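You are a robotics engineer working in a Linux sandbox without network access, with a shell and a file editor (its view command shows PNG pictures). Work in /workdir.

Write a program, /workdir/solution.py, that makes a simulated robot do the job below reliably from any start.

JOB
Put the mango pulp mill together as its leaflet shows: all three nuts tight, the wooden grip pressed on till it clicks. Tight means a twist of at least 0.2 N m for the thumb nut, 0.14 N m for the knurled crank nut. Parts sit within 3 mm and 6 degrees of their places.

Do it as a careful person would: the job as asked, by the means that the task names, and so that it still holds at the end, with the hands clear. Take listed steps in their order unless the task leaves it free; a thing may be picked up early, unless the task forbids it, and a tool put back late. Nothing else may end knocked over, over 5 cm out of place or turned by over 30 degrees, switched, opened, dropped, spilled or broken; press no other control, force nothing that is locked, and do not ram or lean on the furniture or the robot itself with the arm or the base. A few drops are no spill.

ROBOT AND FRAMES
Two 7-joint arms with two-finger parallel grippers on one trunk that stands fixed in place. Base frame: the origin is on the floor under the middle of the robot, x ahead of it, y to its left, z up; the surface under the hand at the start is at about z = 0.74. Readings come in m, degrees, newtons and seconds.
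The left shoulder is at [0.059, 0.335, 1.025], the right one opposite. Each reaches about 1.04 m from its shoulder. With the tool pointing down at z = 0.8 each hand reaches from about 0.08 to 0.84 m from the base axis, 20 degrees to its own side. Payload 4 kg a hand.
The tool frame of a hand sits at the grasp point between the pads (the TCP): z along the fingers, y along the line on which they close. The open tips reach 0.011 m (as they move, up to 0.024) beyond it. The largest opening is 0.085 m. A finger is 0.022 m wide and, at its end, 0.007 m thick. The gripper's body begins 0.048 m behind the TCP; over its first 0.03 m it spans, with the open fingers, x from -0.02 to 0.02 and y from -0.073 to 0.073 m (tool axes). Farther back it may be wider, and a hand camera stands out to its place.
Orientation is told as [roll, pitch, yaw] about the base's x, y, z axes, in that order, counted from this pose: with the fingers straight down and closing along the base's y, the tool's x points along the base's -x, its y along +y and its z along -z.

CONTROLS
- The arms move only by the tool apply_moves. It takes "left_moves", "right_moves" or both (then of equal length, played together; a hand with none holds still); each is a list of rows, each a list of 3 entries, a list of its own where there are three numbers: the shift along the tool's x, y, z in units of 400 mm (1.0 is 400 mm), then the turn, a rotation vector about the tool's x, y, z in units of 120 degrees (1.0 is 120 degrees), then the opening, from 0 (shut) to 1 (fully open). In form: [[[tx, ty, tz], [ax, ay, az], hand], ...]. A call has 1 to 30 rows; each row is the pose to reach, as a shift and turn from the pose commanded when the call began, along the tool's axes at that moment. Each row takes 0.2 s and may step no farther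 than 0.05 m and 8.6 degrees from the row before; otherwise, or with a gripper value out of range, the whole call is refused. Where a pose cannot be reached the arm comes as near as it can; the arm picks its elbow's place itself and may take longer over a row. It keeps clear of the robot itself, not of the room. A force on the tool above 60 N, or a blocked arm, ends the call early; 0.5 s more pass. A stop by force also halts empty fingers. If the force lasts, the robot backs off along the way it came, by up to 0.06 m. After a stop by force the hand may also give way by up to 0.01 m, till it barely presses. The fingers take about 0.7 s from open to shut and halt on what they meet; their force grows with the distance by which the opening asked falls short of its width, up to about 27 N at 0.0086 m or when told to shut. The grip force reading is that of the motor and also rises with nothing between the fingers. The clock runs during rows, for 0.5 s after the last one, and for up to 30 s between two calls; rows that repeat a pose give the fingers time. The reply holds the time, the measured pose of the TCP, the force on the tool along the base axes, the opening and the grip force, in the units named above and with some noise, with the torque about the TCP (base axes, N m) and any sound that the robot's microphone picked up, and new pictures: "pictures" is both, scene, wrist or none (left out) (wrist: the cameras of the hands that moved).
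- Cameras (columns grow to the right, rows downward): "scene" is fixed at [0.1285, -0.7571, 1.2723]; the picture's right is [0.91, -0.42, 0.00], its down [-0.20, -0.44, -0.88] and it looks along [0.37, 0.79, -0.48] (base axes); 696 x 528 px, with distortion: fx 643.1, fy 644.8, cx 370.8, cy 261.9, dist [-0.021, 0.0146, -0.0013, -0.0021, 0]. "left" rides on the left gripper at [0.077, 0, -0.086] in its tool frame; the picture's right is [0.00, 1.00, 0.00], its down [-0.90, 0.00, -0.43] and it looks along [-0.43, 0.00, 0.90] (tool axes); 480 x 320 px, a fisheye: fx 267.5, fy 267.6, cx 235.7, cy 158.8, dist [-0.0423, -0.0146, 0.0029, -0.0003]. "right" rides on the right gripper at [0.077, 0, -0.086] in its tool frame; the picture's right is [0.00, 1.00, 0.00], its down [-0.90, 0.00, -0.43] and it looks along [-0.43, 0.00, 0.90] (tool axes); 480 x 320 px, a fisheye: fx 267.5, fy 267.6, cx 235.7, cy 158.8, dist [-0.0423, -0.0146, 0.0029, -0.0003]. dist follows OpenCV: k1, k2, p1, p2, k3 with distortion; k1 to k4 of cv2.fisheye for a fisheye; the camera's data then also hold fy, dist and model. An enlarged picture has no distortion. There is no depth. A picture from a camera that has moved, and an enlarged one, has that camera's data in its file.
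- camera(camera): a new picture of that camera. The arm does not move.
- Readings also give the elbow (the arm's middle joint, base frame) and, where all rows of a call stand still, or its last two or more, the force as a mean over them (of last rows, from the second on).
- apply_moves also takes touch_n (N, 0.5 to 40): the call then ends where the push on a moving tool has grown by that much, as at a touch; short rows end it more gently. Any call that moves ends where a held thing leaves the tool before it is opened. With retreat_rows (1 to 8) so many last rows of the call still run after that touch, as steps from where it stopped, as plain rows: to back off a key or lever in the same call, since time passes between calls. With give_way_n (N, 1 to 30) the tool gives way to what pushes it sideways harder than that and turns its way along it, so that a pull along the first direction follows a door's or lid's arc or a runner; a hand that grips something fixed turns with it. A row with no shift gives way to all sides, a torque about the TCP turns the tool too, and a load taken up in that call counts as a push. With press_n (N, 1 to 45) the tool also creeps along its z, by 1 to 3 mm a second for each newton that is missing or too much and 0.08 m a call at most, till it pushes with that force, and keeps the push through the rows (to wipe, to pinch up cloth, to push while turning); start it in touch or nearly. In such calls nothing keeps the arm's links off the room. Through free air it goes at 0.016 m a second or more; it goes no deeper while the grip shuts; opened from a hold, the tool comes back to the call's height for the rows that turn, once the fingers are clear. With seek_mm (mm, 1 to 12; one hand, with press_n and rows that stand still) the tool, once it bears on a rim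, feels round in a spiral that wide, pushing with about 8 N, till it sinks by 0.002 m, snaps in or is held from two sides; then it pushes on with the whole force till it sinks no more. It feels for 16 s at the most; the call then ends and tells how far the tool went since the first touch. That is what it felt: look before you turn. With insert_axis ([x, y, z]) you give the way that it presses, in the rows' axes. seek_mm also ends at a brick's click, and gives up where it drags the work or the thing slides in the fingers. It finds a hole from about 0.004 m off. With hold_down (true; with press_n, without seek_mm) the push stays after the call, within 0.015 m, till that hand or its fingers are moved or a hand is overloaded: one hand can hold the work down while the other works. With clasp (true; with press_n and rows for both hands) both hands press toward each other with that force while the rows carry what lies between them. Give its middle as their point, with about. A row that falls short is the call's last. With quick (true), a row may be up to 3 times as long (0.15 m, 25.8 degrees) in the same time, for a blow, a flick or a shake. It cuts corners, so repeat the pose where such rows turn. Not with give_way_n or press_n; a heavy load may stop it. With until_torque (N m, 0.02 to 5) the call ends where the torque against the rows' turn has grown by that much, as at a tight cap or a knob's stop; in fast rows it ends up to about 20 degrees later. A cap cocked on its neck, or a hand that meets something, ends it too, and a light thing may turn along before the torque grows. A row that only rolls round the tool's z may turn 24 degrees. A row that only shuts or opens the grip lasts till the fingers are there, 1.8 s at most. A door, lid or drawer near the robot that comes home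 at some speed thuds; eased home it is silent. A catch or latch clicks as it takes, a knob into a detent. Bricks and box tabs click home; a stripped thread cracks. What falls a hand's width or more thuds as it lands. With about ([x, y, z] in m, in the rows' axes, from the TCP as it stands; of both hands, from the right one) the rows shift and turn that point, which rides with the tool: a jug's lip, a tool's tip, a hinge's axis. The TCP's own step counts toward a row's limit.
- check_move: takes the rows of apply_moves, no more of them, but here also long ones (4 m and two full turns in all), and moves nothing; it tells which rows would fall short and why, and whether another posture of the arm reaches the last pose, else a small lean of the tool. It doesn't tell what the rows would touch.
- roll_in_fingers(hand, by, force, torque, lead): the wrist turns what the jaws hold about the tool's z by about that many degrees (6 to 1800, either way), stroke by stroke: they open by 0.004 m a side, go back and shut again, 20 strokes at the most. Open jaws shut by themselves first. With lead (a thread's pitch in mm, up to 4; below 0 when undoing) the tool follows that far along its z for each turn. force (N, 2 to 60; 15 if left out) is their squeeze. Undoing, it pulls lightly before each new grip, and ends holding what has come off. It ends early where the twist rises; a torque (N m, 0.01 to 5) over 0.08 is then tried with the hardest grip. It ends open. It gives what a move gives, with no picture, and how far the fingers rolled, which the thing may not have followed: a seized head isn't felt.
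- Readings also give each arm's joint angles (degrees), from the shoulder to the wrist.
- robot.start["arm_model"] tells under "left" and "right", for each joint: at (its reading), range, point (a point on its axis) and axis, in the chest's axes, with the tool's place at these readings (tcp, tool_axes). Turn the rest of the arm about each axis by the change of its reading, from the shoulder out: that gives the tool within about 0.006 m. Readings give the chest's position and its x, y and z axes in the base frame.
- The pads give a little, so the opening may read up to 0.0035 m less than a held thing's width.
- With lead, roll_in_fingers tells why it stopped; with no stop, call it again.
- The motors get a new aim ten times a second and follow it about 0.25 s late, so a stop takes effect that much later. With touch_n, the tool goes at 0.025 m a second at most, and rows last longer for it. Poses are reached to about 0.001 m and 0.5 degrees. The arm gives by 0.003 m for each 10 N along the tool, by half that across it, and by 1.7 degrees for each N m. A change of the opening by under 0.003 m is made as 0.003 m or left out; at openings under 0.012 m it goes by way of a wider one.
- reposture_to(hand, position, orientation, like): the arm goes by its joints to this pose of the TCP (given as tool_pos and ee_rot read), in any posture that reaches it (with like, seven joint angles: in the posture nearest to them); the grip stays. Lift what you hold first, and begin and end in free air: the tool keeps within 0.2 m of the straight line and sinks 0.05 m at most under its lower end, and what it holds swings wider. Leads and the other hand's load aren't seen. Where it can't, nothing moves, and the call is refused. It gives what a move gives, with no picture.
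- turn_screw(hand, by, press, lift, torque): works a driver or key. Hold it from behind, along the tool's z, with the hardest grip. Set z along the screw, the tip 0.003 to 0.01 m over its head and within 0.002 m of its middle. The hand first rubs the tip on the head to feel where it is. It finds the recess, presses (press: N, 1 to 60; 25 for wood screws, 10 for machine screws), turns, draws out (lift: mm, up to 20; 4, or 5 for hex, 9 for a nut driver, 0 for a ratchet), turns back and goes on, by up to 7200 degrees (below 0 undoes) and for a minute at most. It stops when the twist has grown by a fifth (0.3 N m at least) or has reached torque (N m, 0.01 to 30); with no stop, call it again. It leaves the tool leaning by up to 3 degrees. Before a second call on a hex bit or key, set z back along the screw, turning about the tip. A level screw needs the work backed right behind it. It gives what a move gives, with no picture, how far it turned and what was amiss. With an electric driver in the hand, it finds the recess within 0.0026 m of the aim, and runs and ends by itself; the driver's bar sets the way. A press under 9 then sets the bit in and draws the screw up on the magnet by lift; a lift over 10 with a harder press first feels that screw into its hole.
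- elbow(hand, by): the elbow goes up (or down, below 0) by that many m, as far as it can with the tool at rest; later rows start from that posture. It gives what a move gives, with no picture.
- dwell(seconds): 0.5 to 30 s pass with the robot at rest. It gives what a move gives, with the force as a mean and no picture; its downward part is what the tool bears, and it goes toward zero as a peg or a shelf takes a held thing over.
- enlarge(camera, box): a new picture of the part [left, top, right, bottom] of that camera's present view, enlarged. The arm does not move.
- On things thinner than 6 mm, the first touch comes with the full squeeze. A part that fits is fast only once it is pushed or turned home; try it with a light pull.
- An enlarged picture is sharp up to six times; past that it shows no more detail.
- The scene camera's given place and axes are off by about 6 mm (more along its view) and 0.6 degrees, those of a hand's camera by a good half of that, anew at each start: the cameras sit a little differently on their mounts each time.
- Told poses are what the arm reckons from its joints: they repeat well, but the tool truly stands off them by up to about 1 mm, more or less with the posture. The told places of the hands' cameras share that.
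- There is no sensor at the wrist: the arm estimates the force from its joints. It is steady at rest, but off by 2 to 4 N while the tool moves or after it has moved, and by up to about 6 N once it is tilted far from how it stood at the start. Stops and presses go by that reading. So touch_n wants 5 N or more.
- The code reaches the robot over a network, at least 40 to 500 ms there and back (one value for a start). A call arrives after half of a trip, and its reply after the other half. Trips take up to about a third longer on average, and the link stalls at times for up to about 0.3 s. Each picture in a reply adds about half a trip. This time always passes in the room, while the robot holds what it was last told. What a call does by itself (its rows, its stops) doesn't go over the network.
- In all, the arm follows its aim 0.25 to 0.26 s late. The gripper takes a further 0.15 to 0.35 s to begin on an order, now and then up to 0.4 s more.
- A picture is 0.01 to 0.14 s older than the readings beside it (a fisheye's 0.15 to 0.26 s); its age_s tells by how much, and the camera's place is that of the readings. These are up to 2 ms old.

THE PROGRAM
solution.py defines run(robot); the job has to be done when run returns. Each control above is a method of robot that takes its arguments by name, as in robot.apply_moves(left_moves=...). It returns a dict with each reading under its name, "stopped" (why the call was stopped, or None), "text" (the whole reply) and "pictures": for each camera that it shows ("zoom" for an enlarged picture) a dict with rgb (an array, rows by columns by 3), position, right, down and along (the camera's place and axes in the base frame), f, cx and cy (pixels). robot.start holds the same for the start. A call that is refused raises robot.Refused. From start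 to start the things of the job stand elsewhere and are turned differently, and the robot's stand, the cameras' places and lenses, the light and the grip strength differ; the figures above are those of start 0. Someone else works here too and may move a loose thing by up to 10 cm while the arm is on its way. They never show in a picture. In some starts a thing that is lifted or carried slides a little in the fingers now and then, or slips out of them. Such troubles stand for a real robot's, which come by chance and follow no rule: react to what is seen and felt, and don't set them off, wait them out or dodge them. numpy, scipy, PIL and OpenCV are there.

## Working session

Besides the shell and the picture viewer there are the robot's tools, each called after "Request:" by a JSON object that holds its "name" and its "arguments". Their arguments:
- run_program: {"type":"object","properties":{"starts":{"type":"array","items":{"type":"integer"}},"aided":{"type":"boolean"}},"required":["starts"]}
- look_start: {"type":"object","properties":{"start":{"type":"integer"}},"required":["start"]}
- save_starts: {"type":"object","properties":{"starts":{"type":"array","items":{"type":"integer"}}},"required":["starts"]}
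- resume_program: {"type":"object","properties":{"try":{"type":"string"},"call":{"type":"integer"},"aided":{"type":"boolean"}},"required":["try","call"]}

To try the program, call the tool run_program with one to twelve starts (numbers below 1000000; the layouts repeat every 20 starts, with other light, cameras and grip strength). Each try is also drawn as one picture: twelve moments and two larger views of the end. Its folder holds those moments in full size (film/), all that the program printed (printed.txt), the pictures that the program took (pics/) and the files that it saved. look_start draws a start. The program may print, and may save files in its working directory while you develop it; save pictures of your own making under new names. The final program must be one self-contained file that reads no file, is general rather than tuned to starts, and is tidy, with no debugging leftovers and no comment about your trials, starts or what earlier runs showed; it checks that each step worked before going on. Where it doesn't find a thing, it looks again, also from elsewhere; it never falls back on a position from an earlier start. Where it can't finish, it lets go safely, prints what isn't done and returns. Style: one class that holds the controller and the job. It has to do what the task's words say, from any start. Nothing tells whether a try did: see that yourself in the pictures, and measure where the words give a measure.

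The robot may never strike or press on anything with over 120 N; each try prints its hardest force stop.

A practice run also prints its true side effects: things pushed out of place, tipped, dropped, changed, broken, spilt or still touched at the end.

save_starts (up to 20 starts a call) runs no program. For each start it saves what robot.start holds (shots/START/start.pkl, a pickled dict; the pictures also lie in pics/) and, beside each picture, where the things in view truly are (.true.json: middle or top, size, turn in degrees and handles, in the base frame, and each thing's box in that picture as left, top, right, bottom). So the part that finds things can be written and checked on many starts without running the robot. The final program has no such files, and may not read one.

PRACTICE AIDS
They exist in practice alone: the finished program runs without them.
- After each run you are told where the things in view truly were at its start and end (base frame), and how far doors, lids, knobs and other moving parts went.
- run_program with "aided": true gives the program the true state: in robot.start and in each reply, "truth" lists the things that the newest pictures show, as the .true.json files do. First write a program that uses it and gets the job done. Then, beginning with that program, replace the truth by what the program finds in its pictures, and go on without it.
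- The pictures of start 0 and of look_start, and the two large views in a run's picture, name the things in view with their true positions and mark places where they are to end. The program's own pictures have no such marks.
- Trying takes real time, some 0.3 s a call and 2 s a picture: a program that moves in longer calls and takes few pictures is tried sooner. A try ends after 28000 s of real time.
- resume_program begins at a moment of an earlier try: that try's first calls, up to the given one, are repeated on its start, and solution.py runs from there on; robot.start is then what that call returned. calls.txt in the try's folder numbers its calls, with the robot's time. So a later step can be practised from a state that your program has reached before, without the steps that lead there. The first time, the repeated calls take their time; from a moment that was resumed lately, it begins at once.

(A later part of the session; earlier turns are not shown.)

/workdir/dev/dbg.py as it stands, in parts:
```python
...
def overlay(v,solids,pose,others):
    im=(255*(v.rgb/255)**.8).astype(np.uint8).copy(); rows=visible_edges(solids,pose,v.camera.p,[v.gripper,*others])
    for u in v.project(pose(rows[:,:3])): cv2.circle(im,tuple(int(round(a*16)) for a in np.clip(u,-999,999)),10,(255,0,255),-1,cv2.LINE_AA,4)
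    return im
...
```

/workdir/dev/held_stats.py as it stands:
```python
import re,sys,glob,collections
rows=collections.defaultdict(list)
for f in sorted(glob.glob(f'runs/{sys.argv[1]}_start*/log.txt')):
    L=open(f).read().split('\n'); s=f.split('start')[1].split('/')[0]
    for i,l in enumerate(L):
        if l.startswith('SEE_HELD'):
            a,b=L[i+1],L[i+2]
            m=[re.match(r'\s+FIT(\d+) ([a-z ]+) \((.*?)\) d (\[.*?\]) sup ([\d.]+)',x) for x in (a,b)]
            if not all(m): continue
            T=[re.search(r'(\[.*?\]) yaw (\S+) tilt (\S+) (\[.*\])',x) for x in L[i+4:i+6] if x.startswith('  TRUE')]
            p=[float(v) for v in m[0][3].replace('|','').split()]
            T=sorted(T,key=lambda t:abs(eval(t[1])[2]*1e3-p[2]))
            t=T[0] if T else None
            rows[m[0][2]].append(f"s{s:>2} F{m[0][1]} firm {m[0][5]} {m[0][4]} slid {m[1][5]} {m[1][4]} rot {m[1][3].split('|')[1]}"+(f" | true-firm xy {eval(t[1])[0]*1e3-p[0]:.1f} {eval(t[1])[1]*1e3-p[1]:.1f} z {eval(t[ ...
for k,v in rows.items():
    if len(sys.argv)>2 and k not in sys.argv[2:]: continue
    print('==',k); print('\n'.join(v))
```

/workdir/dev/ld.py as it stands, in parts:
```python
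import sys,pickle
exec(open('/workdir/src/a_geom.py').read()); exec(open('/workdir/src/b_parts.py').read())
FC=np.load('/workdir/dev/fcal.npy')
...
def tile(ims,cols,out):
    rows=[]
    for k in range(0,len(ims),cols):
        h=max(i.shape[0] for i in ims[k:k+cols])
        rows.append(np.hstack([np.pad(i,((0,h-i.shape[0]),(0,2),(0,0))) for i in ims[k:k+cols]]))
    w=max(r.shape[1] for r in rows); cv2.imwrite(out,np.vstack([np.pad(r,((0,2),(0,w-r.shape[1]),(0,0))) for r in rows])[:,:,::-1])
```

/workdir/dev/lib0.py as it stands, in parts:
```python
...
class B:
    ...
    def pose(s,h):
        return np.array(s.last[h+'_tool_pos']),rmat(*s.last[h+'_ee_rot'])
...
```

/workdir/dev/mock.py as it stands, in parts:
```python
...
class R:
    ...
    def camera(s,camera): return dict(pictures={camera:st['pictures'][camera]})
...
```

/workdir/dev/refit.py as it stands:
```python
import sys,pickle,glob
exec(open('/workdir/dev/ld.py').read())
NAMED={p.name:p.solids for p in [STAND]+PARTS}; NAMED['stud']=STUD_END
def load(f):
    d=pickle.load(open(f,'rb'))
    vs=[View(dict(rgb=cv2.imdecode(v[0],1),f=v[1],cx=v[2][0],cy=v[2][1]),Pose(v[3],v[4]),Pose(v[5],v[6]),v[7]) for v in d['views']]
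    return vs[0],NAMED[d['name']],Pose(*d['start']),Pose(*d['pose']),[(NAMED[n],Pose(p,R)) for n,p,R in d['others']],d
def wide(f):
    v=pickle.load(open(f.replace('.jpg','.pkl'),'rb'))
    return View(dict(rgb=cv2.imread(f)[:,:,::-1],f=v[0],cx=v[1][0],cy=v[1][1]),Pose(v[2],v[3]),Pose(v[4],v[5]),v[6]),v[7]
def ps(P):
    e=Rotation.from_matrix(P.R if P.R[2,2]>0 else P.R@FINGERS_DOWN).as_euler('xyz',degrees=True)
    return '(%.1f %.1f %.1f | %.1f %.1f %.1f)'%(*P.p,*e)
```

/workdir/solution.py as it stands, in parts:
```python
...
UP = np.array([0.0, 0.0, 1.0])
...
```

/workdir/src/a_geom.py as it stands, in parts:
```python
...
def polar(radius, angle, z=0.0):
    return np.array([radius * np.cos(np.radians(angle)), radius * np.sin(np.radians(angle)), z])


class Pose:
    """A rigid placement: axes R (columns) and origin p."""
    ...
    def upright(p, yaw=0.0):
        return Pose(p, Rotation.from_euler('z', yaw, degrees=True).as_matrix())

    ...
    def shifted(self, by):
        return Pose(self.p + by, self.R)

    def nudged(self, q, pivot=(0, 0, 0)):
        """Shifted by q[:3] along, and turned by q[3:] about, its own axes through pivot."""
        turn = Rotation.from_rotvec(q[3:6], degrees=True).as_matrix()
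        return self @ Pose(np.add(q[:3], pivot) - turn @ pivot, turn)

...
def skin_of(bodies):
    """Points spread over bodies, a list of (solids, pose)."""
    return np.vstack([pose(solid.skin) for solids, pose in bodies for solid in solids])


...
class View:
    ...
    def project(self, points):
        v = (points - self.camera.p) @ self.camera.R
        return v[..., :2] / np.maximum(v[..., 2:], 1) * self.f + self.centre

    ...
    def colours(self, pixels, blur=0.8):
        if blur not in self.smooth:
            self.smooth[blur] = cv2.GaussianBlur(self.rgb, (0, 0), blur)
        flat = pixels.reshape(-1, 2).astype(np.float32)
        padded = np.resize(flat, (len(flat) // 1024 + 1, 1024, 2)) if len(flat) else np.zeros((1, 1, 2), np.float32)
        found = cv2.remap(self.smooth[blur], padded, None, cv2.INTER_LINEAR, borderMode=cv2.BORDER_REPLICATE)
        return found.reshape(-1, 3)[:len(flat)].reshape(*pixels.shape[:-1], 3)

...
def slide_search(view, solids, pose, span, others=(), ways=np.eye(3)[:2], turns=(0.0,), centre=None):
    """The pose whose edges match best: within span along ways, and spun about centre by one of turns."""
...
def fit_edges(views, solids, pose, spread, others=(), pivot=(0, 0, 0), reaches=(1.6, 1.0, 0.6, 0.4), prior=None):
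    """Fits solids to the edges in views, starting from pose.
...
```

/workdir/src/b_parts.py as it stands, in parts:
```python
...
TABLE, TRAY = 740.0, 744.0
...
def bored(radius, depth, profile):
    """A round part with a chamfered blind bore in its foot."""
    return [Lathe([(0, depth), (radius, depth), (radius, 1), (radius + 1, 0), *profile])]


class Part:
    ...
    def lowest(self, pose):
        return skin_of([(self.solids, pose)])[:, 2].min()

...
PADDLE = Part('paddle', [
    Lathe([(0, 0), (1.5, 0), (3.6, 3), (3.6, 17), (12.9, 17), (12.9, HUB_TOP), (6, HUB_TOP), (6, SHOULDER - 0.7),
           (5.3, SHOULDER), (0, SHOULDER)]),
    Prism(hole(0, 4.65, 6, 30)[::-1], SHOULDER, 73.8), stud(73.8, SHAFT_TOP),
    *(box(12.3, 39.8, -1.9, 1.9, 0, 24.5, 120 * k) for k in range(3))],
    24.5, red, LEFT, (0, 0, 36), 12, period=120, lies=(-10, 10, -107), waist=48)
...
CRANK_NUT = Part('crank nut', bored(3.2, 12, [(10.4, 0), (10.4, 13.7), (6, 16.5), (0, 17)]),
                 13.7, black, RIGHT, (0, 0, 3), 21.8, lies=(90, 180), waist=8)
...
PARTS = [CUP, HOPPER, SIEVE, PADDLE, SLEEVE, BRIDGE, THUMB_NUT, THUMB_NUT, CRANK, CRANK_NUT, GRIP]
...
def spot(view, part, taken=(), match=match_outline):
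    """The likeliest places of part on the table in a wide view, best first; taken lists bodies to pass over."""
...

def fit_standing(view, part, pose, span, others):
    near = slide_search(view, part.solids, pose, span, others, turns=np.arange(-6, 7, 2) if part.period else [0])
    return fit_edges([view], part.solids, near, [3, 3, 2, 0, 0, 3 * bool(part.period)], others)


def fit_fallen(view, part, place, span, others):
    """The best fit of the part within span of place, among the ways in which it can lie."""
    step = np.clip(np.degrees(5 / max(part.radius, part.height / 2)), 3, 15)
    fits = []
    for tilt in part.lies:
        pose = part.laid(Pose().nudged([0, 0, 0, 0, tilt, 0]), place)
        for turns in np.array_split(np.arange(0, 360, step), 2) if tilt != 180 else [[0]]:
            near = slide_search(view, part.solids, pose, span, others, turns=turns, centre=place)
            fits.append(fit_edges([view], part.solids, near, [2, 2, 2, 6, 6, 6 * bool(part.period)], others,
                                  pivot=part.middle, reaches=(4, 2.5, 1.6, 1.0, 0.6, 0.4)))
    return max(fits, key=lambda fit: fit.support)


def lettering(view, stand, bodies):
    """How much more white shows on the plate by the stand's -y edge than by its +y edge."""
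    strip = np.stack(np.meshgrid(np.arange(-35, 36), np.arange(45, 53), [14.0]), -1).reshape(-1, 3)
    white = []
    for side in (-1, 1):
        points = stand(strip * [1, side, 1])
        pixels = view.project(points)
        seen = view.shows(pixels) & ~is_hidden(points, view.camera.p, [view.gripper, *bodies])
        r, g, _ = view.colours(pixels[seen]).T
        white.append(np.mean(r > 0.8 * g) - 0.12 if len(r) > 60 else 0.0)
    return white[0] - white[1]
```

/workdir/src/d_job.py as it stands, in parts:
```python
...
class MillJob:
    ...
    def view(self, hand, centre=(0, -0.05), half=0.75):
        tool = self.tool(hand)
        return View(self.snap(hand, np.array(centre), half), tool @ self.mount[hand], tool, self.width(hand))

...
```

View /workdir/v/a.png

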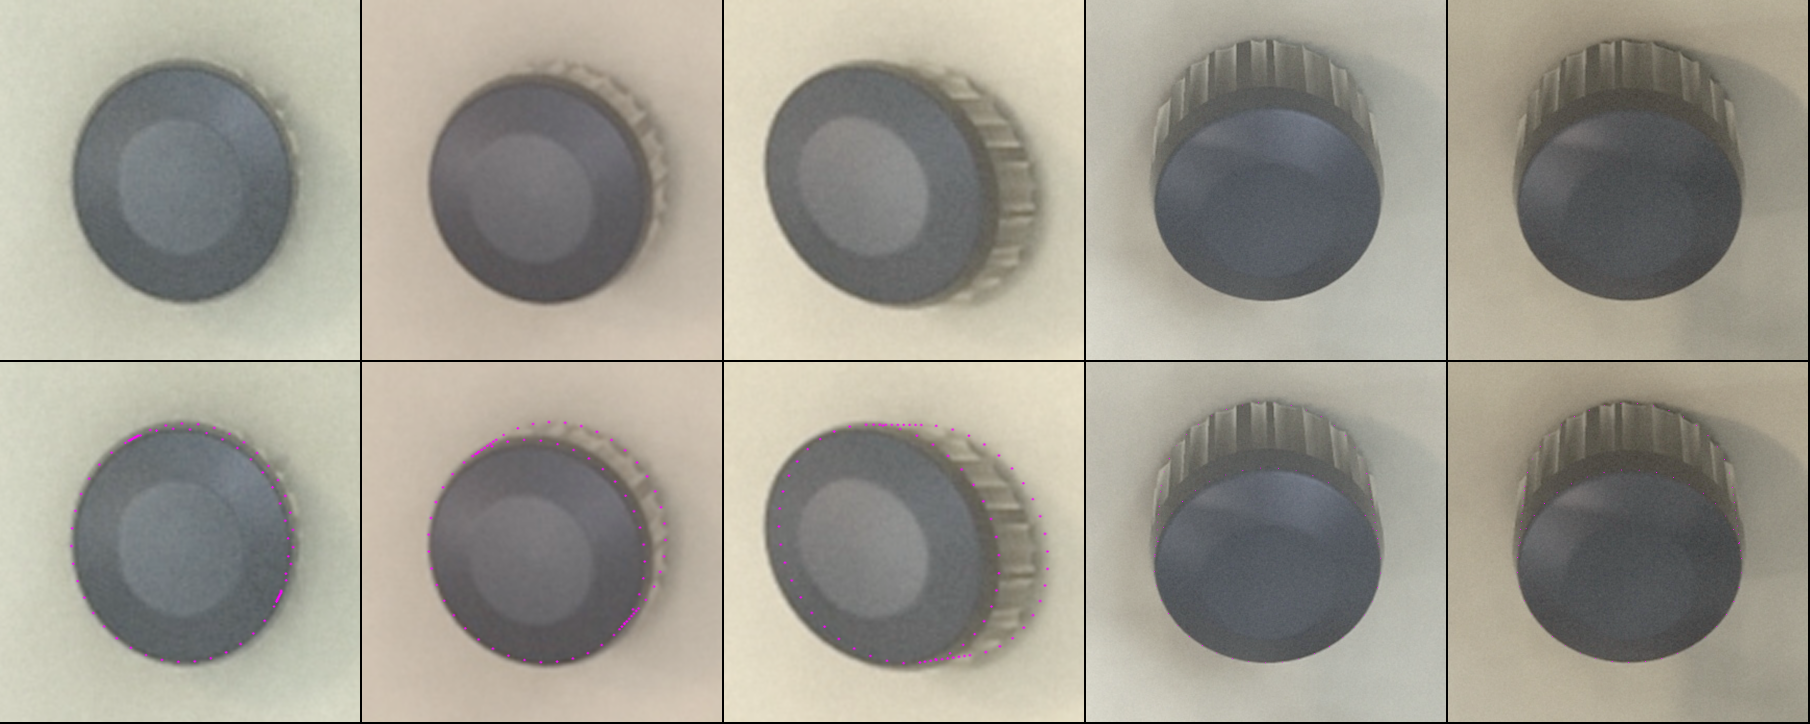

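```bash
cd /workdir; cat > /tmp/q.py <<'E'
exec(open('/workdir/dev/refit.py').read())
import collections
G=collections.defaultdict(list)
for f in sorted(glob.glob('runs/017_start*/fit*.pkl')):
    d=pickle.load(open(f,'rb'))
    if d['name']!='crank nut': continue
    s=d['spread']; L=load(f)
    if s==[2,2,0,0,0,0]: G['far' if L[0].camera.p[2]>1000 else 'near'].append(L)
    elif s[:3]==[1.5,1.5,.1]: G['held'].append(L)
    elif s[:3]==[3,3,1.5]: G['seat'].append(L)
def ev(prof):
    CRANK_NUT.solids=sol=bored(3.2,12,prof); out=[]
    for k in ('far','near'):
        r=[fit_standing(v,CRANK_NUT,po,7,oth) for v,_,st,po,oth,d in G[k]]
        out.append('%s %.2f/%.2f dz %.1f'%(k,min(x.support for x in r),np.median([x.support for x in r]),np.median([x.pose.p[2]-TRAY for x in r])))
    a=[fit_edges([v],sol,st,[1.5,1.5,.1,.3,.3,0],pivot=(0,0,12)) for v,_,st,po,oth,d in G['held']]
    b=[fit_edges([v],sol,st,[3,3,4,5,5,0],pivot=(0,0,12),reaches=(5,3,1.6,1,.6,.4)) for v,_,st,po,oth,d in G['held']]
    out.append('held %.2f slid %.2f dz %.1f'%(np.median([x.support for x in a]),np.median([x.support for x in b]),np.median([y.pose.p[2]-L[2].p[2] for y,L in zip(b,G['held'])])))
    r=[fit_edges([v],sol,po,[3,3,1.5,3,3,0],oth) for v,_,st,po,oth,d in G['seat']]
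    out.append('seat %.2f/%.2f'%(min(x.support for x in r),np.median([x.support for x in r])))
    print(prof,' | '.join(out),flush=True)
print({k:len(v) for k,v in G.items()})
ev([(10.4,0),(10.4,13.7),(6,16.5),(0,17)])
for rk,zb,rb,zt in [(10.5,11,10.4,13.7),(10.5,11,10.2,13.7),(10.6,11,10.3,13.4),(10.6,10.5,10.2,13.5),(10.6,11.5,10.2,14),(10.7,11,10.4,14)]:
    ev([(rk,0),(rk,zb),(rb+.1,zb),(rb,zt),(6,16.5),(0,17)])
for rk,zb,rb,zt in [(10.5,11,10.2,13.7),(10.5,11,10.3,13.7),(10.6,10.5,10.3,13.5)]:
    ev([(rk,0),(rk,zb),(rb,zt),(6,16.5),(0,17)])
E
python3 /tmp/q.py
```

```text
{'far': 14, 'near': 9, 'held': 9, 'seat': 3}
[(10.4, 0), (10.4, 13.7), (6, 16.5), (0, 17)] far 0.45/0.58 dz 0.7 | near 0.78/0.79 dz 0.1 | held 0.89 slid 0.91 dz -0.3 | seat 0.85/0.86
[(10.5, 0), (10.5, 11), (10.5, 11), (10.4, 13.7), (6, 16.5), (0, 17)] far 0.51/0.59 dz 0.6 | near 0.72/0.85 dz -0.1 | held 0.90 slid 0.94 dz -0.5 | seat 0.79/0.82
[(10.5, 0), (10.5, 11), (10.299999999999999, 11), (10.2, 13.7), (6, 16.5), (0, 17)] far 0.46/0.51 dz 2.4 | near 0.65/0.73 dz 2.9 | held 0.61 slid 0.68 dz 0.8 | seat 0.58/0.60
[(10.6, 0), (10.6, 11), (10.4, 11), (10.3, 13.4), (6, 16.5), (0, 17)] far 0.50/0.63 dz 4.6 | near 0.64/0.72 dz 2.4 | held 0.63 slid 0.70 dz 0.8 | seat 0.60/0.62
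[(10.6, 0), (10.6, 10.5), (10.299999999999999, 10.5), (10.2, 13.5), (6, 16.5), (0, 17)] far 0.50/0.56 dz 4.2 | near 0.75/0.79 dz 2.8 | held 0.67 slid 0.75 dz 0.9 | seat 0.63/0.66
[(10.6, 0), (10.6, 11.5), (10.299999999999999, 11.5), (10.2, 14), (6, 16.5), (0, 17)] far 0.49/0.60 dz 3.7 | near 0.66/0.71 dz 2.1 | held 0.55 slid 0.63 dz -0.3 | seat 0.61/0.63
[(10.7, 0), (10.7, 11), (10.5, 11), (10.4, 14), (6, 16.5), (0, 17)] far 0.56/0.75 dz 3.9 | near 0.74/0.80 dz 0.5 | held 0.63 slid 0.71 dz -1.5 | seat 0.61/0.69
[(10.5, 0), (10.5, 11), (10.2, 13.7), (6, 16.5), (0, 17)] far 0.56/0.65 dz 1.5 | near 0.84/0.89 dz 1.6 | held 0.85 slid 0.94 dz 0.4 | seat 0.81/0.84
[(10.5, 0), (10.5, 11), (10.3, 13.7), (6, 16.5), (0, 17)] far 0.56/0.66 dz 0.8 | near 0.81/0.89 dz 0.8 | held 0.90 slid 0.92 dz -0.0 | seat 0.76/0.82
[(10.6, 0), (10.6, 10.5), (10.3, 13.5), (6, 16.5), (0, 17)] far 0.49/0.72 dz 0.9 | near 0.84/0.88 dz 0.8 | held 0.92 slid 0.92 dz 0.2 | seat 0.76/0.84
```

```bash
cd /workdir; python3 - <<'E'
p='src/b_parts.py'; s=open(p).read()
s=s.replace('[(10.4, 0), (10.4, 13.7), (6, 16.5), (0, 17)]','[(10.6, 0), (10.6, 10.5), (10.3, 13.5), (6, 16.5), (0, 17)]')
open(p,'w').write(s)
E
cat > /tmp/q.py <<'E'
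exec(open('/workdir/dev/refit.py').read())
import collections
P={p.name:p for p in PARTS}; R=collections.defaultdict(list); ims=[]
for f in sorted(glob.glob('runs/017_start*/fit*.pkl')):
    d=pickle.load(open(f,'rb'))
    if d['name'] in ('thumb nut','crank nut','grip') and d['spread']==[2,2,0,0,0,0]:
        v,sol,st,po,oth,d=load(f); part=P[d['name']]
        a=fit_standing(v,part,po,7,oth); pose=a.pose.shifted(part.height*UP)
        i,o=(v.colours(v.project(pose([polar(r,a) for a in range(0,360,30)]))).mean() for r in (1.5,5.5))
        R[part.name].append(i/o)
        if i/o<.8: print(f,i/o); ims.append(overlay(v,[(part.solids,a.pose)]))
for n,r in R.items(): print(n,np.sort(r)[:5].round(2),np.median(r))
for n in (97,102,107):
    v,T=wide(f'runs/017_start13/wide{n:04d}.jpg'); t=[t for t in T if 'paddle' in t['name']]
    g=spot(v,PADDLE,match=match_blot); print(n,[ps(p) for p in g],t and (t[0]['centre'],t[0]['tilt']))
    if g:
        b=fit_fallen(v,PADDLE,g[0].p,20,[]); print(b.support,b.pose.tilt,PADDLE.lowest(b.pose),b.pose([0,0,43])); ims.append(overlay(v,[(PADDLE.solids,b.pose)],k=2,crop=60))
tile(ims,5,'v/a.png')
E
python3 /tmp/q.py
```

```text
thumb nut [0.96 0.96 0.98 0.99 0.99] 1.0438145
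crank nut [0.97 1.   1.02 1.02 1.04] 1.0547514
grip [0.87 0.88 0.88 0.9  0.91] 0.922003
97 ['(406.1 195.7 744.0 | 0.0 0.0 0.0)', '(437.6 194.2 744.0 | 0.0 0.0 0.0)', '(376.1 185.2 744.0 | 0.0 0.0 0.0)'] ([0.404, 0.224, 0.768], 108)
0.9206008583690987 108.12973611762439 743.5001825911722 [405.16121523 222.83075516 759.16798569]
102 ['(408.0 195.6 744.0 | 0.0 0.0 0.0)', '(439.5 194.1 744.0 | 0.0 0.0 0.0)', '(379.5 182.1 744.0 | 0.0 0.0 0.0)'] ([0.404, 0.224, 0.768], 108)
0.943089430894309 107.62340580828744 743.1526675862929 [405.16677835 222.56907885 758.47659025]
107 ['(393.0 193.4 744.0 | 0.0 0.0 0.0)', '(424.5 196.4 744.0 | 0.0 0.0 0.0)'] ([0.404, 0.224, 0.768], 108)
0.9265033407572383 107.61955461251439 745.1676922592205 [404.72522917 223.22017709 760.48895169]
```

View /workdir/v/a.png

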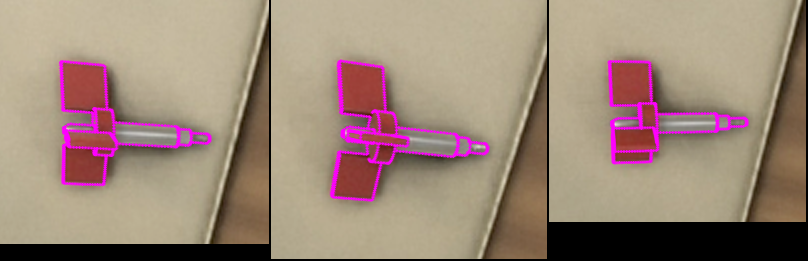

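```bash
cd /workdir; cat > /tmp/q.py <<'E'
exec(open('/workdir/dev/refit.py').read())
import collections
P={p.name:p for p in PARTS}; R=collections.defaultdict(list); ims=[]
for f in sorted(glob.glob('runs/017_start*/fit*.pkl')):
    d=pickle.load(open(f,'rb'))
    if d['name'] in ('thumb nut','crank nut','grip') and d['spread']==[2,2,0,0,0,0]:
        v,sol,st,po,oth,d=load(f); part=P[d['name']]
        a=fit_standing(v,part,po,7,oth); b=fit_fallen(v,part,po.p,10,oth)
        ev=lambda x:x.count*(2*x.support-1)
        R[part.name,v.camera.p[2]<1000].append(ev(b)-ev(a))
        if '18/fit092' in f or ev(b)>ev(a): print(f,part.name,a.support,a.count,b.support,b.count,b.pose.tilt,v.camera.p[2]); ims+=[overlay(v,[(part.solids,b.pose)]),v.rgb.astype(np.uint8)]
for n,r in R.items(): print(n,np.sort(r)[-5:].round(),np.median(r))
tile([cv2.resize(i,(360,360)) for i in ims],4,'v/a.png')
E
python3 /tmp/q.py
```

```text
runs/017_start18/fit092.pkl thumb nut 0.9690721649484536 97 0.8805970149253731 134 177.579195429582 888.5751620019397
runs/017_start2/fit056.pkl crank nut 0.6071428571428571 84 0.576271186440678 118 169.13659601924755 1153.4339127135463
runs/017_start7/fit114.pkl crank nut 0.5432098765432098 81 0.6 80 90.89290380717964 1162.6253672874334
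runs/017_start8/fit127.pkl crank nut 0.49382716049382713 81 0.691358024691358 81 90.00085925259236 1152.8940702362092
('thumb nut', np.False_) [-45. -39. -39. -35. -33.] -54.999999999999986
('crank nut', np.False_) [-11.  -9.   0.   9.  32.] -14.999999999999998
('grip', np.False_) [-66. -62. -61. -59. -47.] -86.49999999999997
('thumb nut', np.True_) [-46. -44. -43. -34.  11.] -54.5
('crank nut', np.True_) [-31. -30. -24. -12.  -4.] -31.00000000000001
('grip', np.True_) [-137. -136. -108.] -136.0
```

View /workdir/v/a.png

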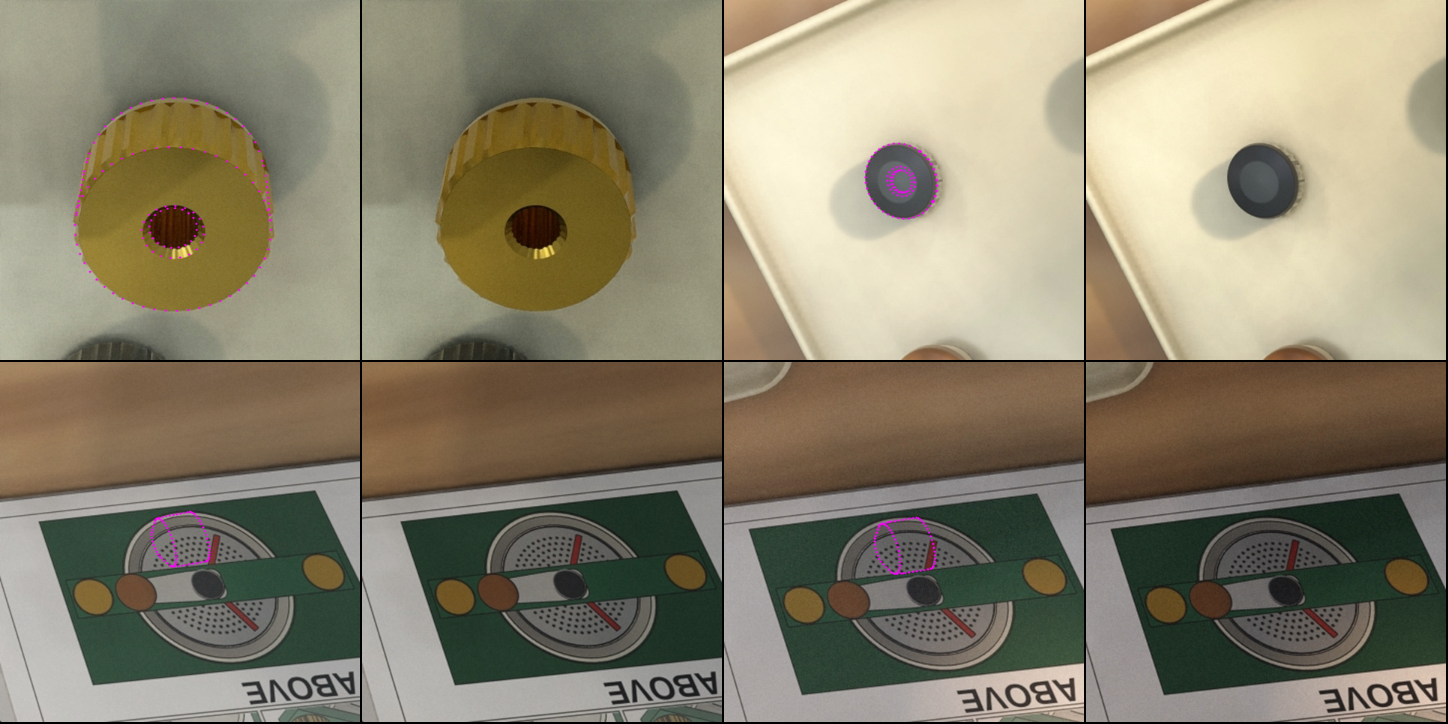

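```bash
cd /workdir; cat > /tmp/q.py <<'E'
import json,numpy as np,cv2
im=np.full((700,1300,3),255,np.uint8)
def px(x,y): return (int(650-y),int(450-x))
for S in range(20):
    T={}
    for c in('scene','left','right'):
        for t in json.load(open(f'shots/{S}/pics/000_{c}.true.json'))['things']: T[(t['name'],tuple(t['centre']))]=t
    s=[np.array(t['centre'])*1e3 for t in T.values() if 'stand' in t['name']][0]
    for t in T.values():
        p=np.array(t['centre'])*1e3-s; n=t['name']
        if 'leaflet' in n or 'tray' in n:
            a=np.radians(t['yaw']); R=np.array([[np.cos(a),-np.sin(a)],[np.sin(a),np.cos(a)]]); h=np.array(t['size'][:2])*500
            c=[px(*(p[:2]+R@(h*k))) for k in ([1,1],[1,-1],[-1,-1],[-1,1])]
            cv2.polylines(im,[np.array(c)],True,(0,0,255) if 'leaf' in n else (200,200,200),1)
        elif 'stand' not in n: cv2.circle(im,px(*p[:2]),3,(255,0,0) if 'bottle' not in n else (0,160,0),-1)
for k in range(-600,601,100): cv2.putText(im,str(k),px(-230,k),0,.4,(0,0,0))
for k in range(-200,401,100): cv2.putText(im,str(k),px(k,640),0,.4,(0,0,0))
cv2.circle(im,px(0,0),6,(0,0,0),-1); cv2.imwrite('v/a.png',im)
E
python3 /tmp/q.py; grep -n -A12 "FIT114 " runs/017_start7/log.txt | cut -c1-150 | head -24
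```

```text
496:  FIT114 crank nut (869.1 -81.4 744.0 | 0.0 0.0 0.0) d [-0.11, -0.11, 0.0] sup 0.54 n 83
497-  SPOT grip (584 -400 -0) (576 -176 -0) (623 -174 -0) (518 -179 -0)
498-  FIT115 sleeve (586.9 -407.4 743.6 | 0.0 0.0 0.0) d [-0.07, -0.22, -0.41] sup 0.30 n 146
499-  FIT116 crank nut (586.9 -407.5 744.2 | 0.0 0.0 0.0) d [-0.1, 0.32, 0.23] sup 0.47 n 86
500-  FIT117 grip (584.2 -398.8 745.5 | 0.0 0.0 0.0) d [-0.82, 0.66, 1.47] sup 0.75 n 113
501-  FIT118 grip (584.6 -399.3 744.0 | 0.0 0.0 0.0) d [0.03, 0.0, 0.0] sup 0.77 n 113
502-  #282 t921 r apply  (707.4 -192.1 1034.5 | -0.1 -0.1 -24.4) F [0.8, 0.2, 0.1] Mz -0.01 w 41.6 j7 143 right hand out of reach, approached as far a
503-!!! take Failed the right arm cannot reach its goal
504-  TRUE pulp mill stand [0.596, -0.041, 0.832] yaw -77.0 tilt 0 [0.74, 0.924]
505-  TRUE pulp cup [0.594, -0.041, 0.783] yaw -69.0 tilt 0 [0.754, 0.812]
506-  TRUE mill hopper [0.596, -0.042, 0.854] yaw -71.0 tilt 0 [0.819, 0.889]
507-  TRUE sieve disc [0.596, -0.041, 0.858] yaw -65.0 tilt 0 [0.85, 0.867]
508-  TRUE mill paddle [0.605, -0.04, 0.896] yaw 2.0 tilt 0 [0.853, 0.939]
```

View /workdir/v/a.png

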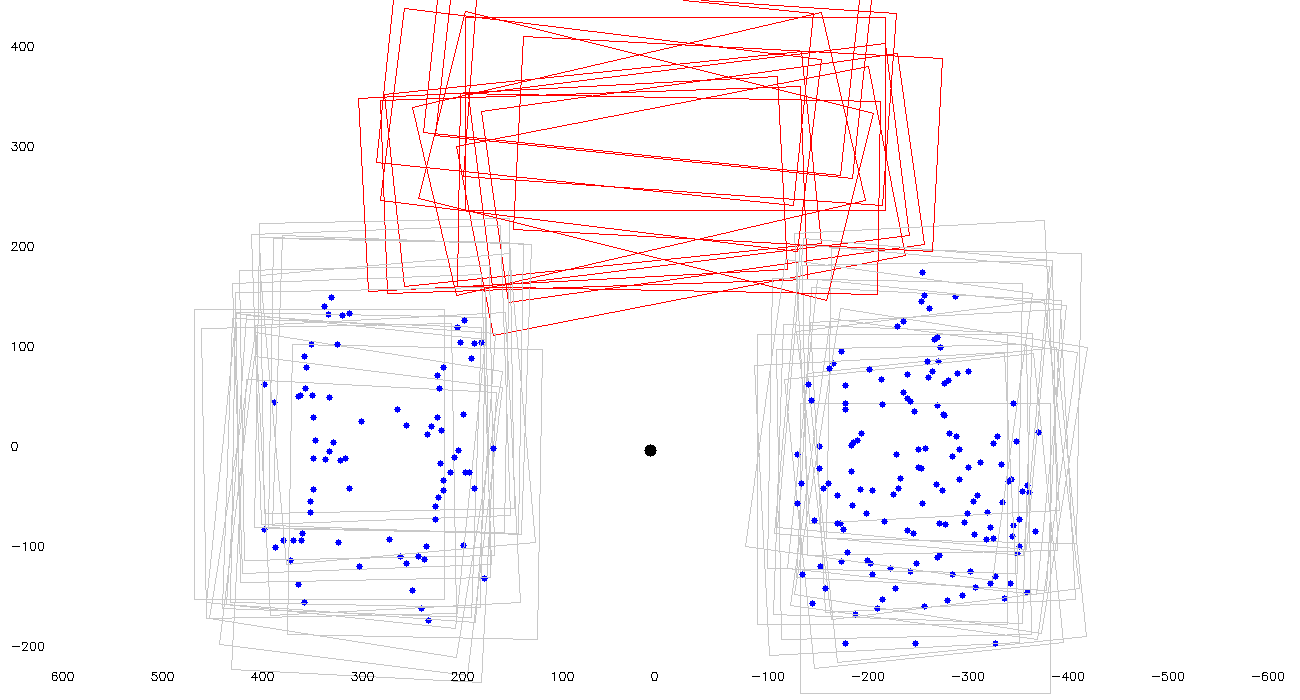

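```bash
cd /workdir; python3 - <<'E'
p='src/b_parts.py'; s=open(p).read()
a=s.index('def fit_standing('); b=s.index('def lettering')
s=s[:a]+'''def fit_standing(view, part, pose, span, others):
    near = slide_search(view, part.solids, pose, span, others, turns=np.arange(-6, 7, 2) if part.period else [0])
    return fit_edges([view], part.solids, near, [3, 3, 2, 0, 0, 3 * bool(part.period)], others)


def fit_fallen(view, part, pose, span, others):
    """The best fit of the part within span of pose, among the ways in which it can stand or lie."""
    place = np.r_[pose(part.middle)[:2], part.lowest(pose)]
    step = np.clip(np.degrees(5 / max(part.radius, part.height / 2)), 3, 15)
    standing = fit_standing(view, part, part.laid(Pose.upright((0, 0, 0), pose.yaw), place), span, others)
    fits = []
    for tilt in part.lies:
        laid = part.laid(Pose().nudged([0, 0, 0, 0, tilt, 0]), place)
        for turns in np.array_split(np.arange(0, 360, step), 2) if tilt != 180 else [[0]]:
            near = slide_search(view, part.solids, laid, span, others, turns=turns, centre=place)
            fits.append(fit_edges([view], part.solids, near, [2, 2, 2, 6, 6, 6 * bool(part.period)], others,
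                                  pivot=part.middle, reaches=(4, 2.5, 1.6, 1.0, 0.6, 0.4)))
        if tilt == 180 and fits[-1].support > 0.6 and shows_bore(view, fits[-1].pose):
            return fits[-1]
    best = max(fits, key=lambda fit: fit.support)
    return best if best.support > standing.support + 0.06 else standing


def shows_bore(view, pose):
    """Whether the middle of the part's foot is darker than the ring about it."""
    middle, ring = (view.colours(view.project(pose([polar(radius, angle) for angle in range(0, 360, 30)]))).mean()
                    for radius in (1.2, 5.6))
    return middle < 0.72 * ring


def has_colour(view, part, pose):
    return part.colour(*view.colours(view.project(skin_of([(part.solids, pose)]))).T).mean() > 0.25


'''+s[b:]
open(p,'w').write(s)
E
cat > /tmp/q.py <<'E'
exec(open('/workdir/dev/refit.py').read())
import collections
P={p.name:p for p in PARTS}; R=collections.defaultdict(list)
for f in sorted(glob.glob('runs/017_start*/fit*.pkl')):
    d=pickle.load(open(f,'rb'))
    if d['name'] in P and d['spread'][:5]==[2,2,0,0,0]:
        v,sol,st,po,oth,d=load(f); part=P[d['name']]
        a=fit_standing(v,part,po,7,oth)
        t=part.colour(*v.colours(v.project(skin_of([(part.solids,a.pose)]))).T).mean(); R[part.name].append((t,a.support))
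        if f.endswith(('7/fit114.pkl','8/fit127.pkl')): print(f,t)
        if 'nut' in part.name:
            b=fit_fallen(v,part,po,9,oth)
            if b.pose.tilt>1: print(f,part.name,b.support,b.pose.tilt,v.camera.p[2])
for n,r in R.items(): r=np.array(r); print(n,'tint',np.sort(r[:,0])[:4].round(2),np.median(r[:,0]).round(2),'sup',np.sort(r[:,1])[:4].round(2),np.median(r[:,1]).round(2))
E
python3 /tmp/q.py; python3 dev/held_stats.py 017 2>&1 | tail -50 | cut -c1-200
```

```text
runs/017_start18/fit092.pkl thumb nut 0.8805970149253731 177.57069899424138 888.5751620019397
runs/017_start7/fit114.pkl 0.50318426
runs/017_start7/fit114.pkl crank nut 0.7125 92.22756966005431 1162.6253672874334
runs/017_start8/fit127.pkl 0.9029659
runs/017_start8/fit127.pkl crank nut 0.7024793388429752 176.5948142297178 1152.8940702362092
cup tint [0.73 0.74 0.74 0.79] 0.97 sup [0.79 0.79 0.8  0.81] 0.85
hopper tint [0.93 0.95 0.95 0.96] 0.98 sup [0.62 0.69 0.69 0.7 ] 0.74
sieve tint [0.87 0.88 0.9  0.9 ] 0.97 sup [0.79 0.79 0.84 0.84] 0.89
paddle tint [0.32 0.33 0.34 0.34] 0.36 sup [0.64 0.75 0.75 0.76] 0.82
sleeve tint [0.76 0.76 0.8  0.82] 0.92 sup [0.86 0.87 0.87 0.87] 0.92
bridge tint [0.39 0.41 0.42 0.44] 0.48 sup [0.8  0.92 0.92 0.93] 0.96
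thumb nut tint [0.36 0.48 0.5  0.67] 0.75 sup [0.77 0.77 0.8  0.82] 0.87
crank tint [0.84 0.88 0.94 0.94] 0.98 sup [0.78 0.82 0.83 0.84] 0.93
crank nut tint [0.39 0.49 0.5  0.51] 0.89 sup [0.49 0.54 0.61 0.66] 0.76
grip tint [0.62 0.68 0.71 0.71] 0.78 sup [0.7  0.73 0.75 0.75] 0.79
s 8 F67 firm 0.97 [-0.03, -0.06, -0.15] slid 0.97 [-0.05, -0.01, -0.7] rot  0.1 0.0 -71.4 | true-firm xy 0.8 0.5 z -0.3 tilt 0
s 9 F79 firm 0.92 [-0.21, -0.26, -0.01] slid 0.92 [-0.18, -0.25, -0.08] rot  0.3 -0.4 -129.2 | true-firm xy -0.4 0.9 z 0.3 tilt 0
== thumb nut
s10 F78 firm 0.94 [0.28, -0.34, 0.01] slid 0.94 [0.19, -0.08, 0.29] rot  0.3 -0.1 -24.8 | true-firm xy 0.0 -0.4 z -0.2 tilt 0
s10 F85 firm 0.92 [0.28, -0.27, 0.02] slid 0.97 [0.18, -0.07, 0.29] rot  0.3 -0.3 -24.4 | true-firm xy -0.1 -0.4 z -0.6 tilt 0
s16 F73 firm 0.94 [-0.04, 0.0, -0.02] slid 0.89 [0.16, -0.42, -0.55] rot  -0.2 0.0 -24.9 | true-firm xy 0.5 0.0 z -0.6 tilt 0
s16 F80 firm 0.34 [-0.11, 0.15, 0.0] slid 0.89 [-0.02, -0.35, 3.28] rot  -0.5 -0.2 -25.4 | true-firm xy 0.0 0.4 z 4.0 tilt 0
s18 F75 firm 0.89 [0.03, -0.21, -0.03] slid 0.88 [0.38, -0.78, -0.77] rot  -0.1 -0.4 -25.1 | true-firm xy -0.2 -0.2 z -0.6 tilt 0
s18 F94 firm 0.70 [-0.18, 0.1, 0.03] slid 1.00 [-0.65, 1.14, 1.69] rot  -0.0 -0.5 25.0 | true-firm xy -0.8 2.2 z -0.2 tilt 179
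s18 F98 firm 1.00 [-0.09, 0.01, -0.0] slid 1.00 [-0.09, -0.0, -0.03] rot  -0.0 0.1 24.7 | true-firm xy -1.0 0.5 z -2.0 tilt 179
s18 F102 firm 0.98 [-0.01, 0.02, -0.0] slid 0.98 [-0.03, 0.02, 0.01] rot  0.3 0.1 24.9 | true-firm xy -0.1 0.3 z -1.9 tilt 180
s18 F106 firm 0.98 [-0.01, 0.02, -0.0] slid 1.00 [0.01, -0.05, -0.08] rot  -0.1 0.2 25.3 | true-firm xy -0.5 0.9 z -2.4 tilt 179
s19 F76 firm 0.90 [0.04, -0.03, -0.0] slid 0.88 [0.08, -0.25, -0.2] rot  -0.2 -0.0 -25.0 | true-firm xy 0.3 0.5 z 0.1 tilt 0
s19 F83 firm 0.85 [-0.13, 0.21, -0.01] slid 0.81 [0.05, -0.05, -0.32] rot  -0.2 -0.4 -25.4 | true-firm xy 0.2 0.1 z 0.4 tilt 0
s 2 F81 firm 0.90 [0.18, -0.26, -0.02] slid 0.93 [0.3, -0.48, -0.32] rot  0.4 -0.1 -25.1 | true-firm xy -0.4 0.1 z -0.6 tilt 0
s 2 F100 firm 0.91 [0.5, -0.73, -0.02] slid 0.89 [0.6, -0.91, -0.3] rot  0.1 0.3 -25.1 | true-firm xy 0.1 0.0 z 0.3 tilt 0
s 3 F83 firm 0.93 [0.36, -0.42, 0.0] slid 0.92 [0.41, -0.48, -0.08] rot  0.4 -0.2 -24.9 | true-firm xy 0.2 0.2 z 0.0 tilt 0
s 3 F90 firm 0.90 [0.37, -0.44, -0.0] slid 0.89 [0.44, -0.51, -0.08] rot  -0.0 0.0 -24.7 | true-firm xy 0.1 0.0 z -0.5 tilt 0
s 4 F82 firm 0.91 [-0.05, 0.18, -0.02] slid 0.91 [0.12, -0.2, -0.53] rot  -0.1 0.2 -25.2 | true-firm xy -0.1 -0.3 z 0.3 tilt 0
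s 4 F89 firm 0.87 [-0.1, 0.19, -0.01] slid 0.93 [0.05, 0.01, -0.29] rot  0.2 0.1 -25.2 | true-firm xy 0.3 -0.6 z 0.6 tilt 0
s 7 F82 firm 0.84 [-0.27, 0.55, -0.03] slid 0.94 [0.04, -0.07, -0.83] rot  -0.3 -0.4 -25.2 | true-firm xy -0.2 0.7 z -0.3 tilt 0
s 7 F89 firm 0.84 [-0.26, 0.6, -0.03] slid 0.83 [0.08, 0.1, -0.73] rot  -0.2 -0.4 -25.1 | true-firm xy -0.7 -0.2 z -0.6 tilt 0
s 8 F73 firm 0.89 [0.01, 0.05, -0.02] slid 0.88 [0.21, -0.3, -0.5] rot  -0.2 -0.1 -25.0 | true-firm xy 0.6 -0.2 z -0.6 tilt 0
s 8 F80 firm 0.86 [0.08, 0.03, -0.02] slid 0.89 [0.27, -0.2, -0.38] rot  0.4 -0.4 -25.2 | true-firm xy 0.3 0.3 z 0.2 tilt 0
s 9 F85 firm 0.88 [-0.01, 0.13, -0.0] slid 0.91 [0.09, -0.03, -0.17] rot  -0.6 -0.7 -25.2 | true-firm xy -0.2 0.9 z 0.1 tilt 0
s 9 F92 firm 0.92 [0.18, -0.19, -0.01] slid 0.89 [0.21, -0.37, -0.19] rot  -0.6 0.0 -25.3 | true-firm xy -0.1 0.6 z -0.4 tilt 0
== crank
s10 F92 firm 0.93 [-0.0, 0.27, 0.05] slid 0.96 [-0.03, -0.26, 0.75] rot  0.2 0.9 86.1 | true-firm xy 1.8 23.6 z -0.6 tilt 1
s16 F87 firm 0.66 [-0.06, 0.43, -0.01] slid 0.93 [0.02, 0.01, 0.11] rot  0.2 2.9 103.4 | true-firm xy -5.2 24.3 z -2.9 tilt 3
s19 F90 firm 0.94 [-0.06, -0.32, -0.0] slid 0.94 [-0.07, -0.41, 0.1] rot  -0.3 -0.0 84.6 | true-firm xy 2.4 23.9 z 0.3 tilt 0
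s 2 F107 firm 0.94 [-0.02, -0.06, 0.01] slid 0.94 [0.06, -0.27, 0.3] rot  0.1 0.7 113.2 | true-firm xy -10.2 22.4 z -0.2 tilt 0
s 3 F97 firm 0.60 [-0.23, 0.22, -0.02] slid 0.95 [0.22, -0.42, 0.47] rot  -0.0 4.1 123.9 | true-firm xy -13.6 20.9 z -4.0 tilt 4
s 4 F96 firm 0.97 [-0.03, -0.09, 0.01] slid 0.95 [0.02, -0.24, 0.2] rot  -0.4 0.3 108.0 | true-firm xy -7.3 23.2 z -0.4 tilt 0
s 7 F96 firm 0.94 [0.41, -0.7, -0.05] slid 0.95 [0.16, -0.32, -0.63] rot  -0.2 0.0 122.2 | true-firm xy -13.1 21.5 z 0.1 tilt 0
s 8 F87 firm 0.46 [0.02, 0.11, -0.03] slid 0.95 [0.0, -0.33, -0.16] rot  0.2 4.9 93.5 | true-firm xy -1.0 25.2 z -5.1 tilt 5
s 9 F99 firm 0.94 [0.06, -0.24, 0.04] slid 0.94 [0.21, -0.63, 0.55] rot  0.2 0.3 108.5 | true-firm xy -8.0 23.4 z -0.1 tilt 0
== crank nut
s10 F101 firm 0.72 [-0.01, -0.03, -0.02] slid 0.92 [0.98, -1.57, -1.86] rot  -0.5 -1.3 -25.4 | true-firm xy -0.7 -0.3 z -0.2 tilt 0
s16 F96 firm 0.68 [0.08, -0.21, -0.01] slid 0.92 [1.05, -1.97, -2.07] rot  -1.1 -1.2 -25.3 | true-firm xy 0.5 0.1 z 0.0 tilt 0
s19 F99 firm 0.60 [0.02, 0.04, -0.01] slid 0.88 [1.12, -1.87, -2.29] rot  -1.2 -1.9 -25.0 | true-firm xy -0.1 0.5 z 0.2 tilt 0
s 2 F116 firm 0.67 [0.07, 0.03, -0.02] slid 0.86 [0.91, -1.39, -1.75] rot  -0.5 -1.2 -25.2 | true-firm xy -0.9 -0.2 z -0.6 tilt 0
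s 3 F106 firm 0.63 [-0.02, 0.32, -0.02] slid 0.92 [0.94, -1.63, -2.26] rot  -1.3 -0.7 -25.7 | true-firm xy 0.0 0.3 z -0.6 tilt 0
s 4 F105 firm 0.72 [0.04, -0.09, -0.02] slid 0.94 [0.98, -1.72, -2.01] rot  -1.0 -1.3 -24.9 | true-firm xy 0.2 -0.6 z 0.3 tilt 0
s 7 F105 firm 0.66 [-0.29, 0.67, -0.01] slid 0.98 [1.08, -1.49, -2.73] rot  -0.8 -1.9 -25.3 | true-firm xy -0.3 0.1 z 0.2 tilt 0
s 8 F96 firm 0.76 [0.16, -0.28, -0.02] slid 0.98 [1.21, -2.25, -2.28] rot  -1.3 -1.4 -25.3 | true-firm xy 0.0 -0.4 z 0.2 tilt 0
s 9 F108 firm 0.77 [0.27, -0.24, -0.01] slid 0.94 [0.88, -1.28, -1.16] rot  -0.9 -1.7 -25.2 | true-firm xy -0.5 1.1 z 0.4 tilt 0
== grip
s10 F110 firm 0.69 [0.05, 1.52, 0.03] slid 0.86 [-0.06, 0.18, 2.62] rot  -0.1 -0.3 120.2 | true-firm xy -0.7 -1.5 z 1.9 tilt 0
s 2 F125 firm 0.85 [-0.09, 0.28, -0.0] slid 0.76 [-0.04, 0.36, 0.15] rot  -1.0 -0.4 149.1 | true-firm xy -0.2 0.5 z 0.3 tilt 0
s 9 F117 firm 0.81 [-0.0, -0.15, -0.0] slid 0.77 [0.05, -0.25, -0.11] rot  0.1 0.4 143.3 | true-firm xy -0.3 0.7 z 0.2 tilt 0
```

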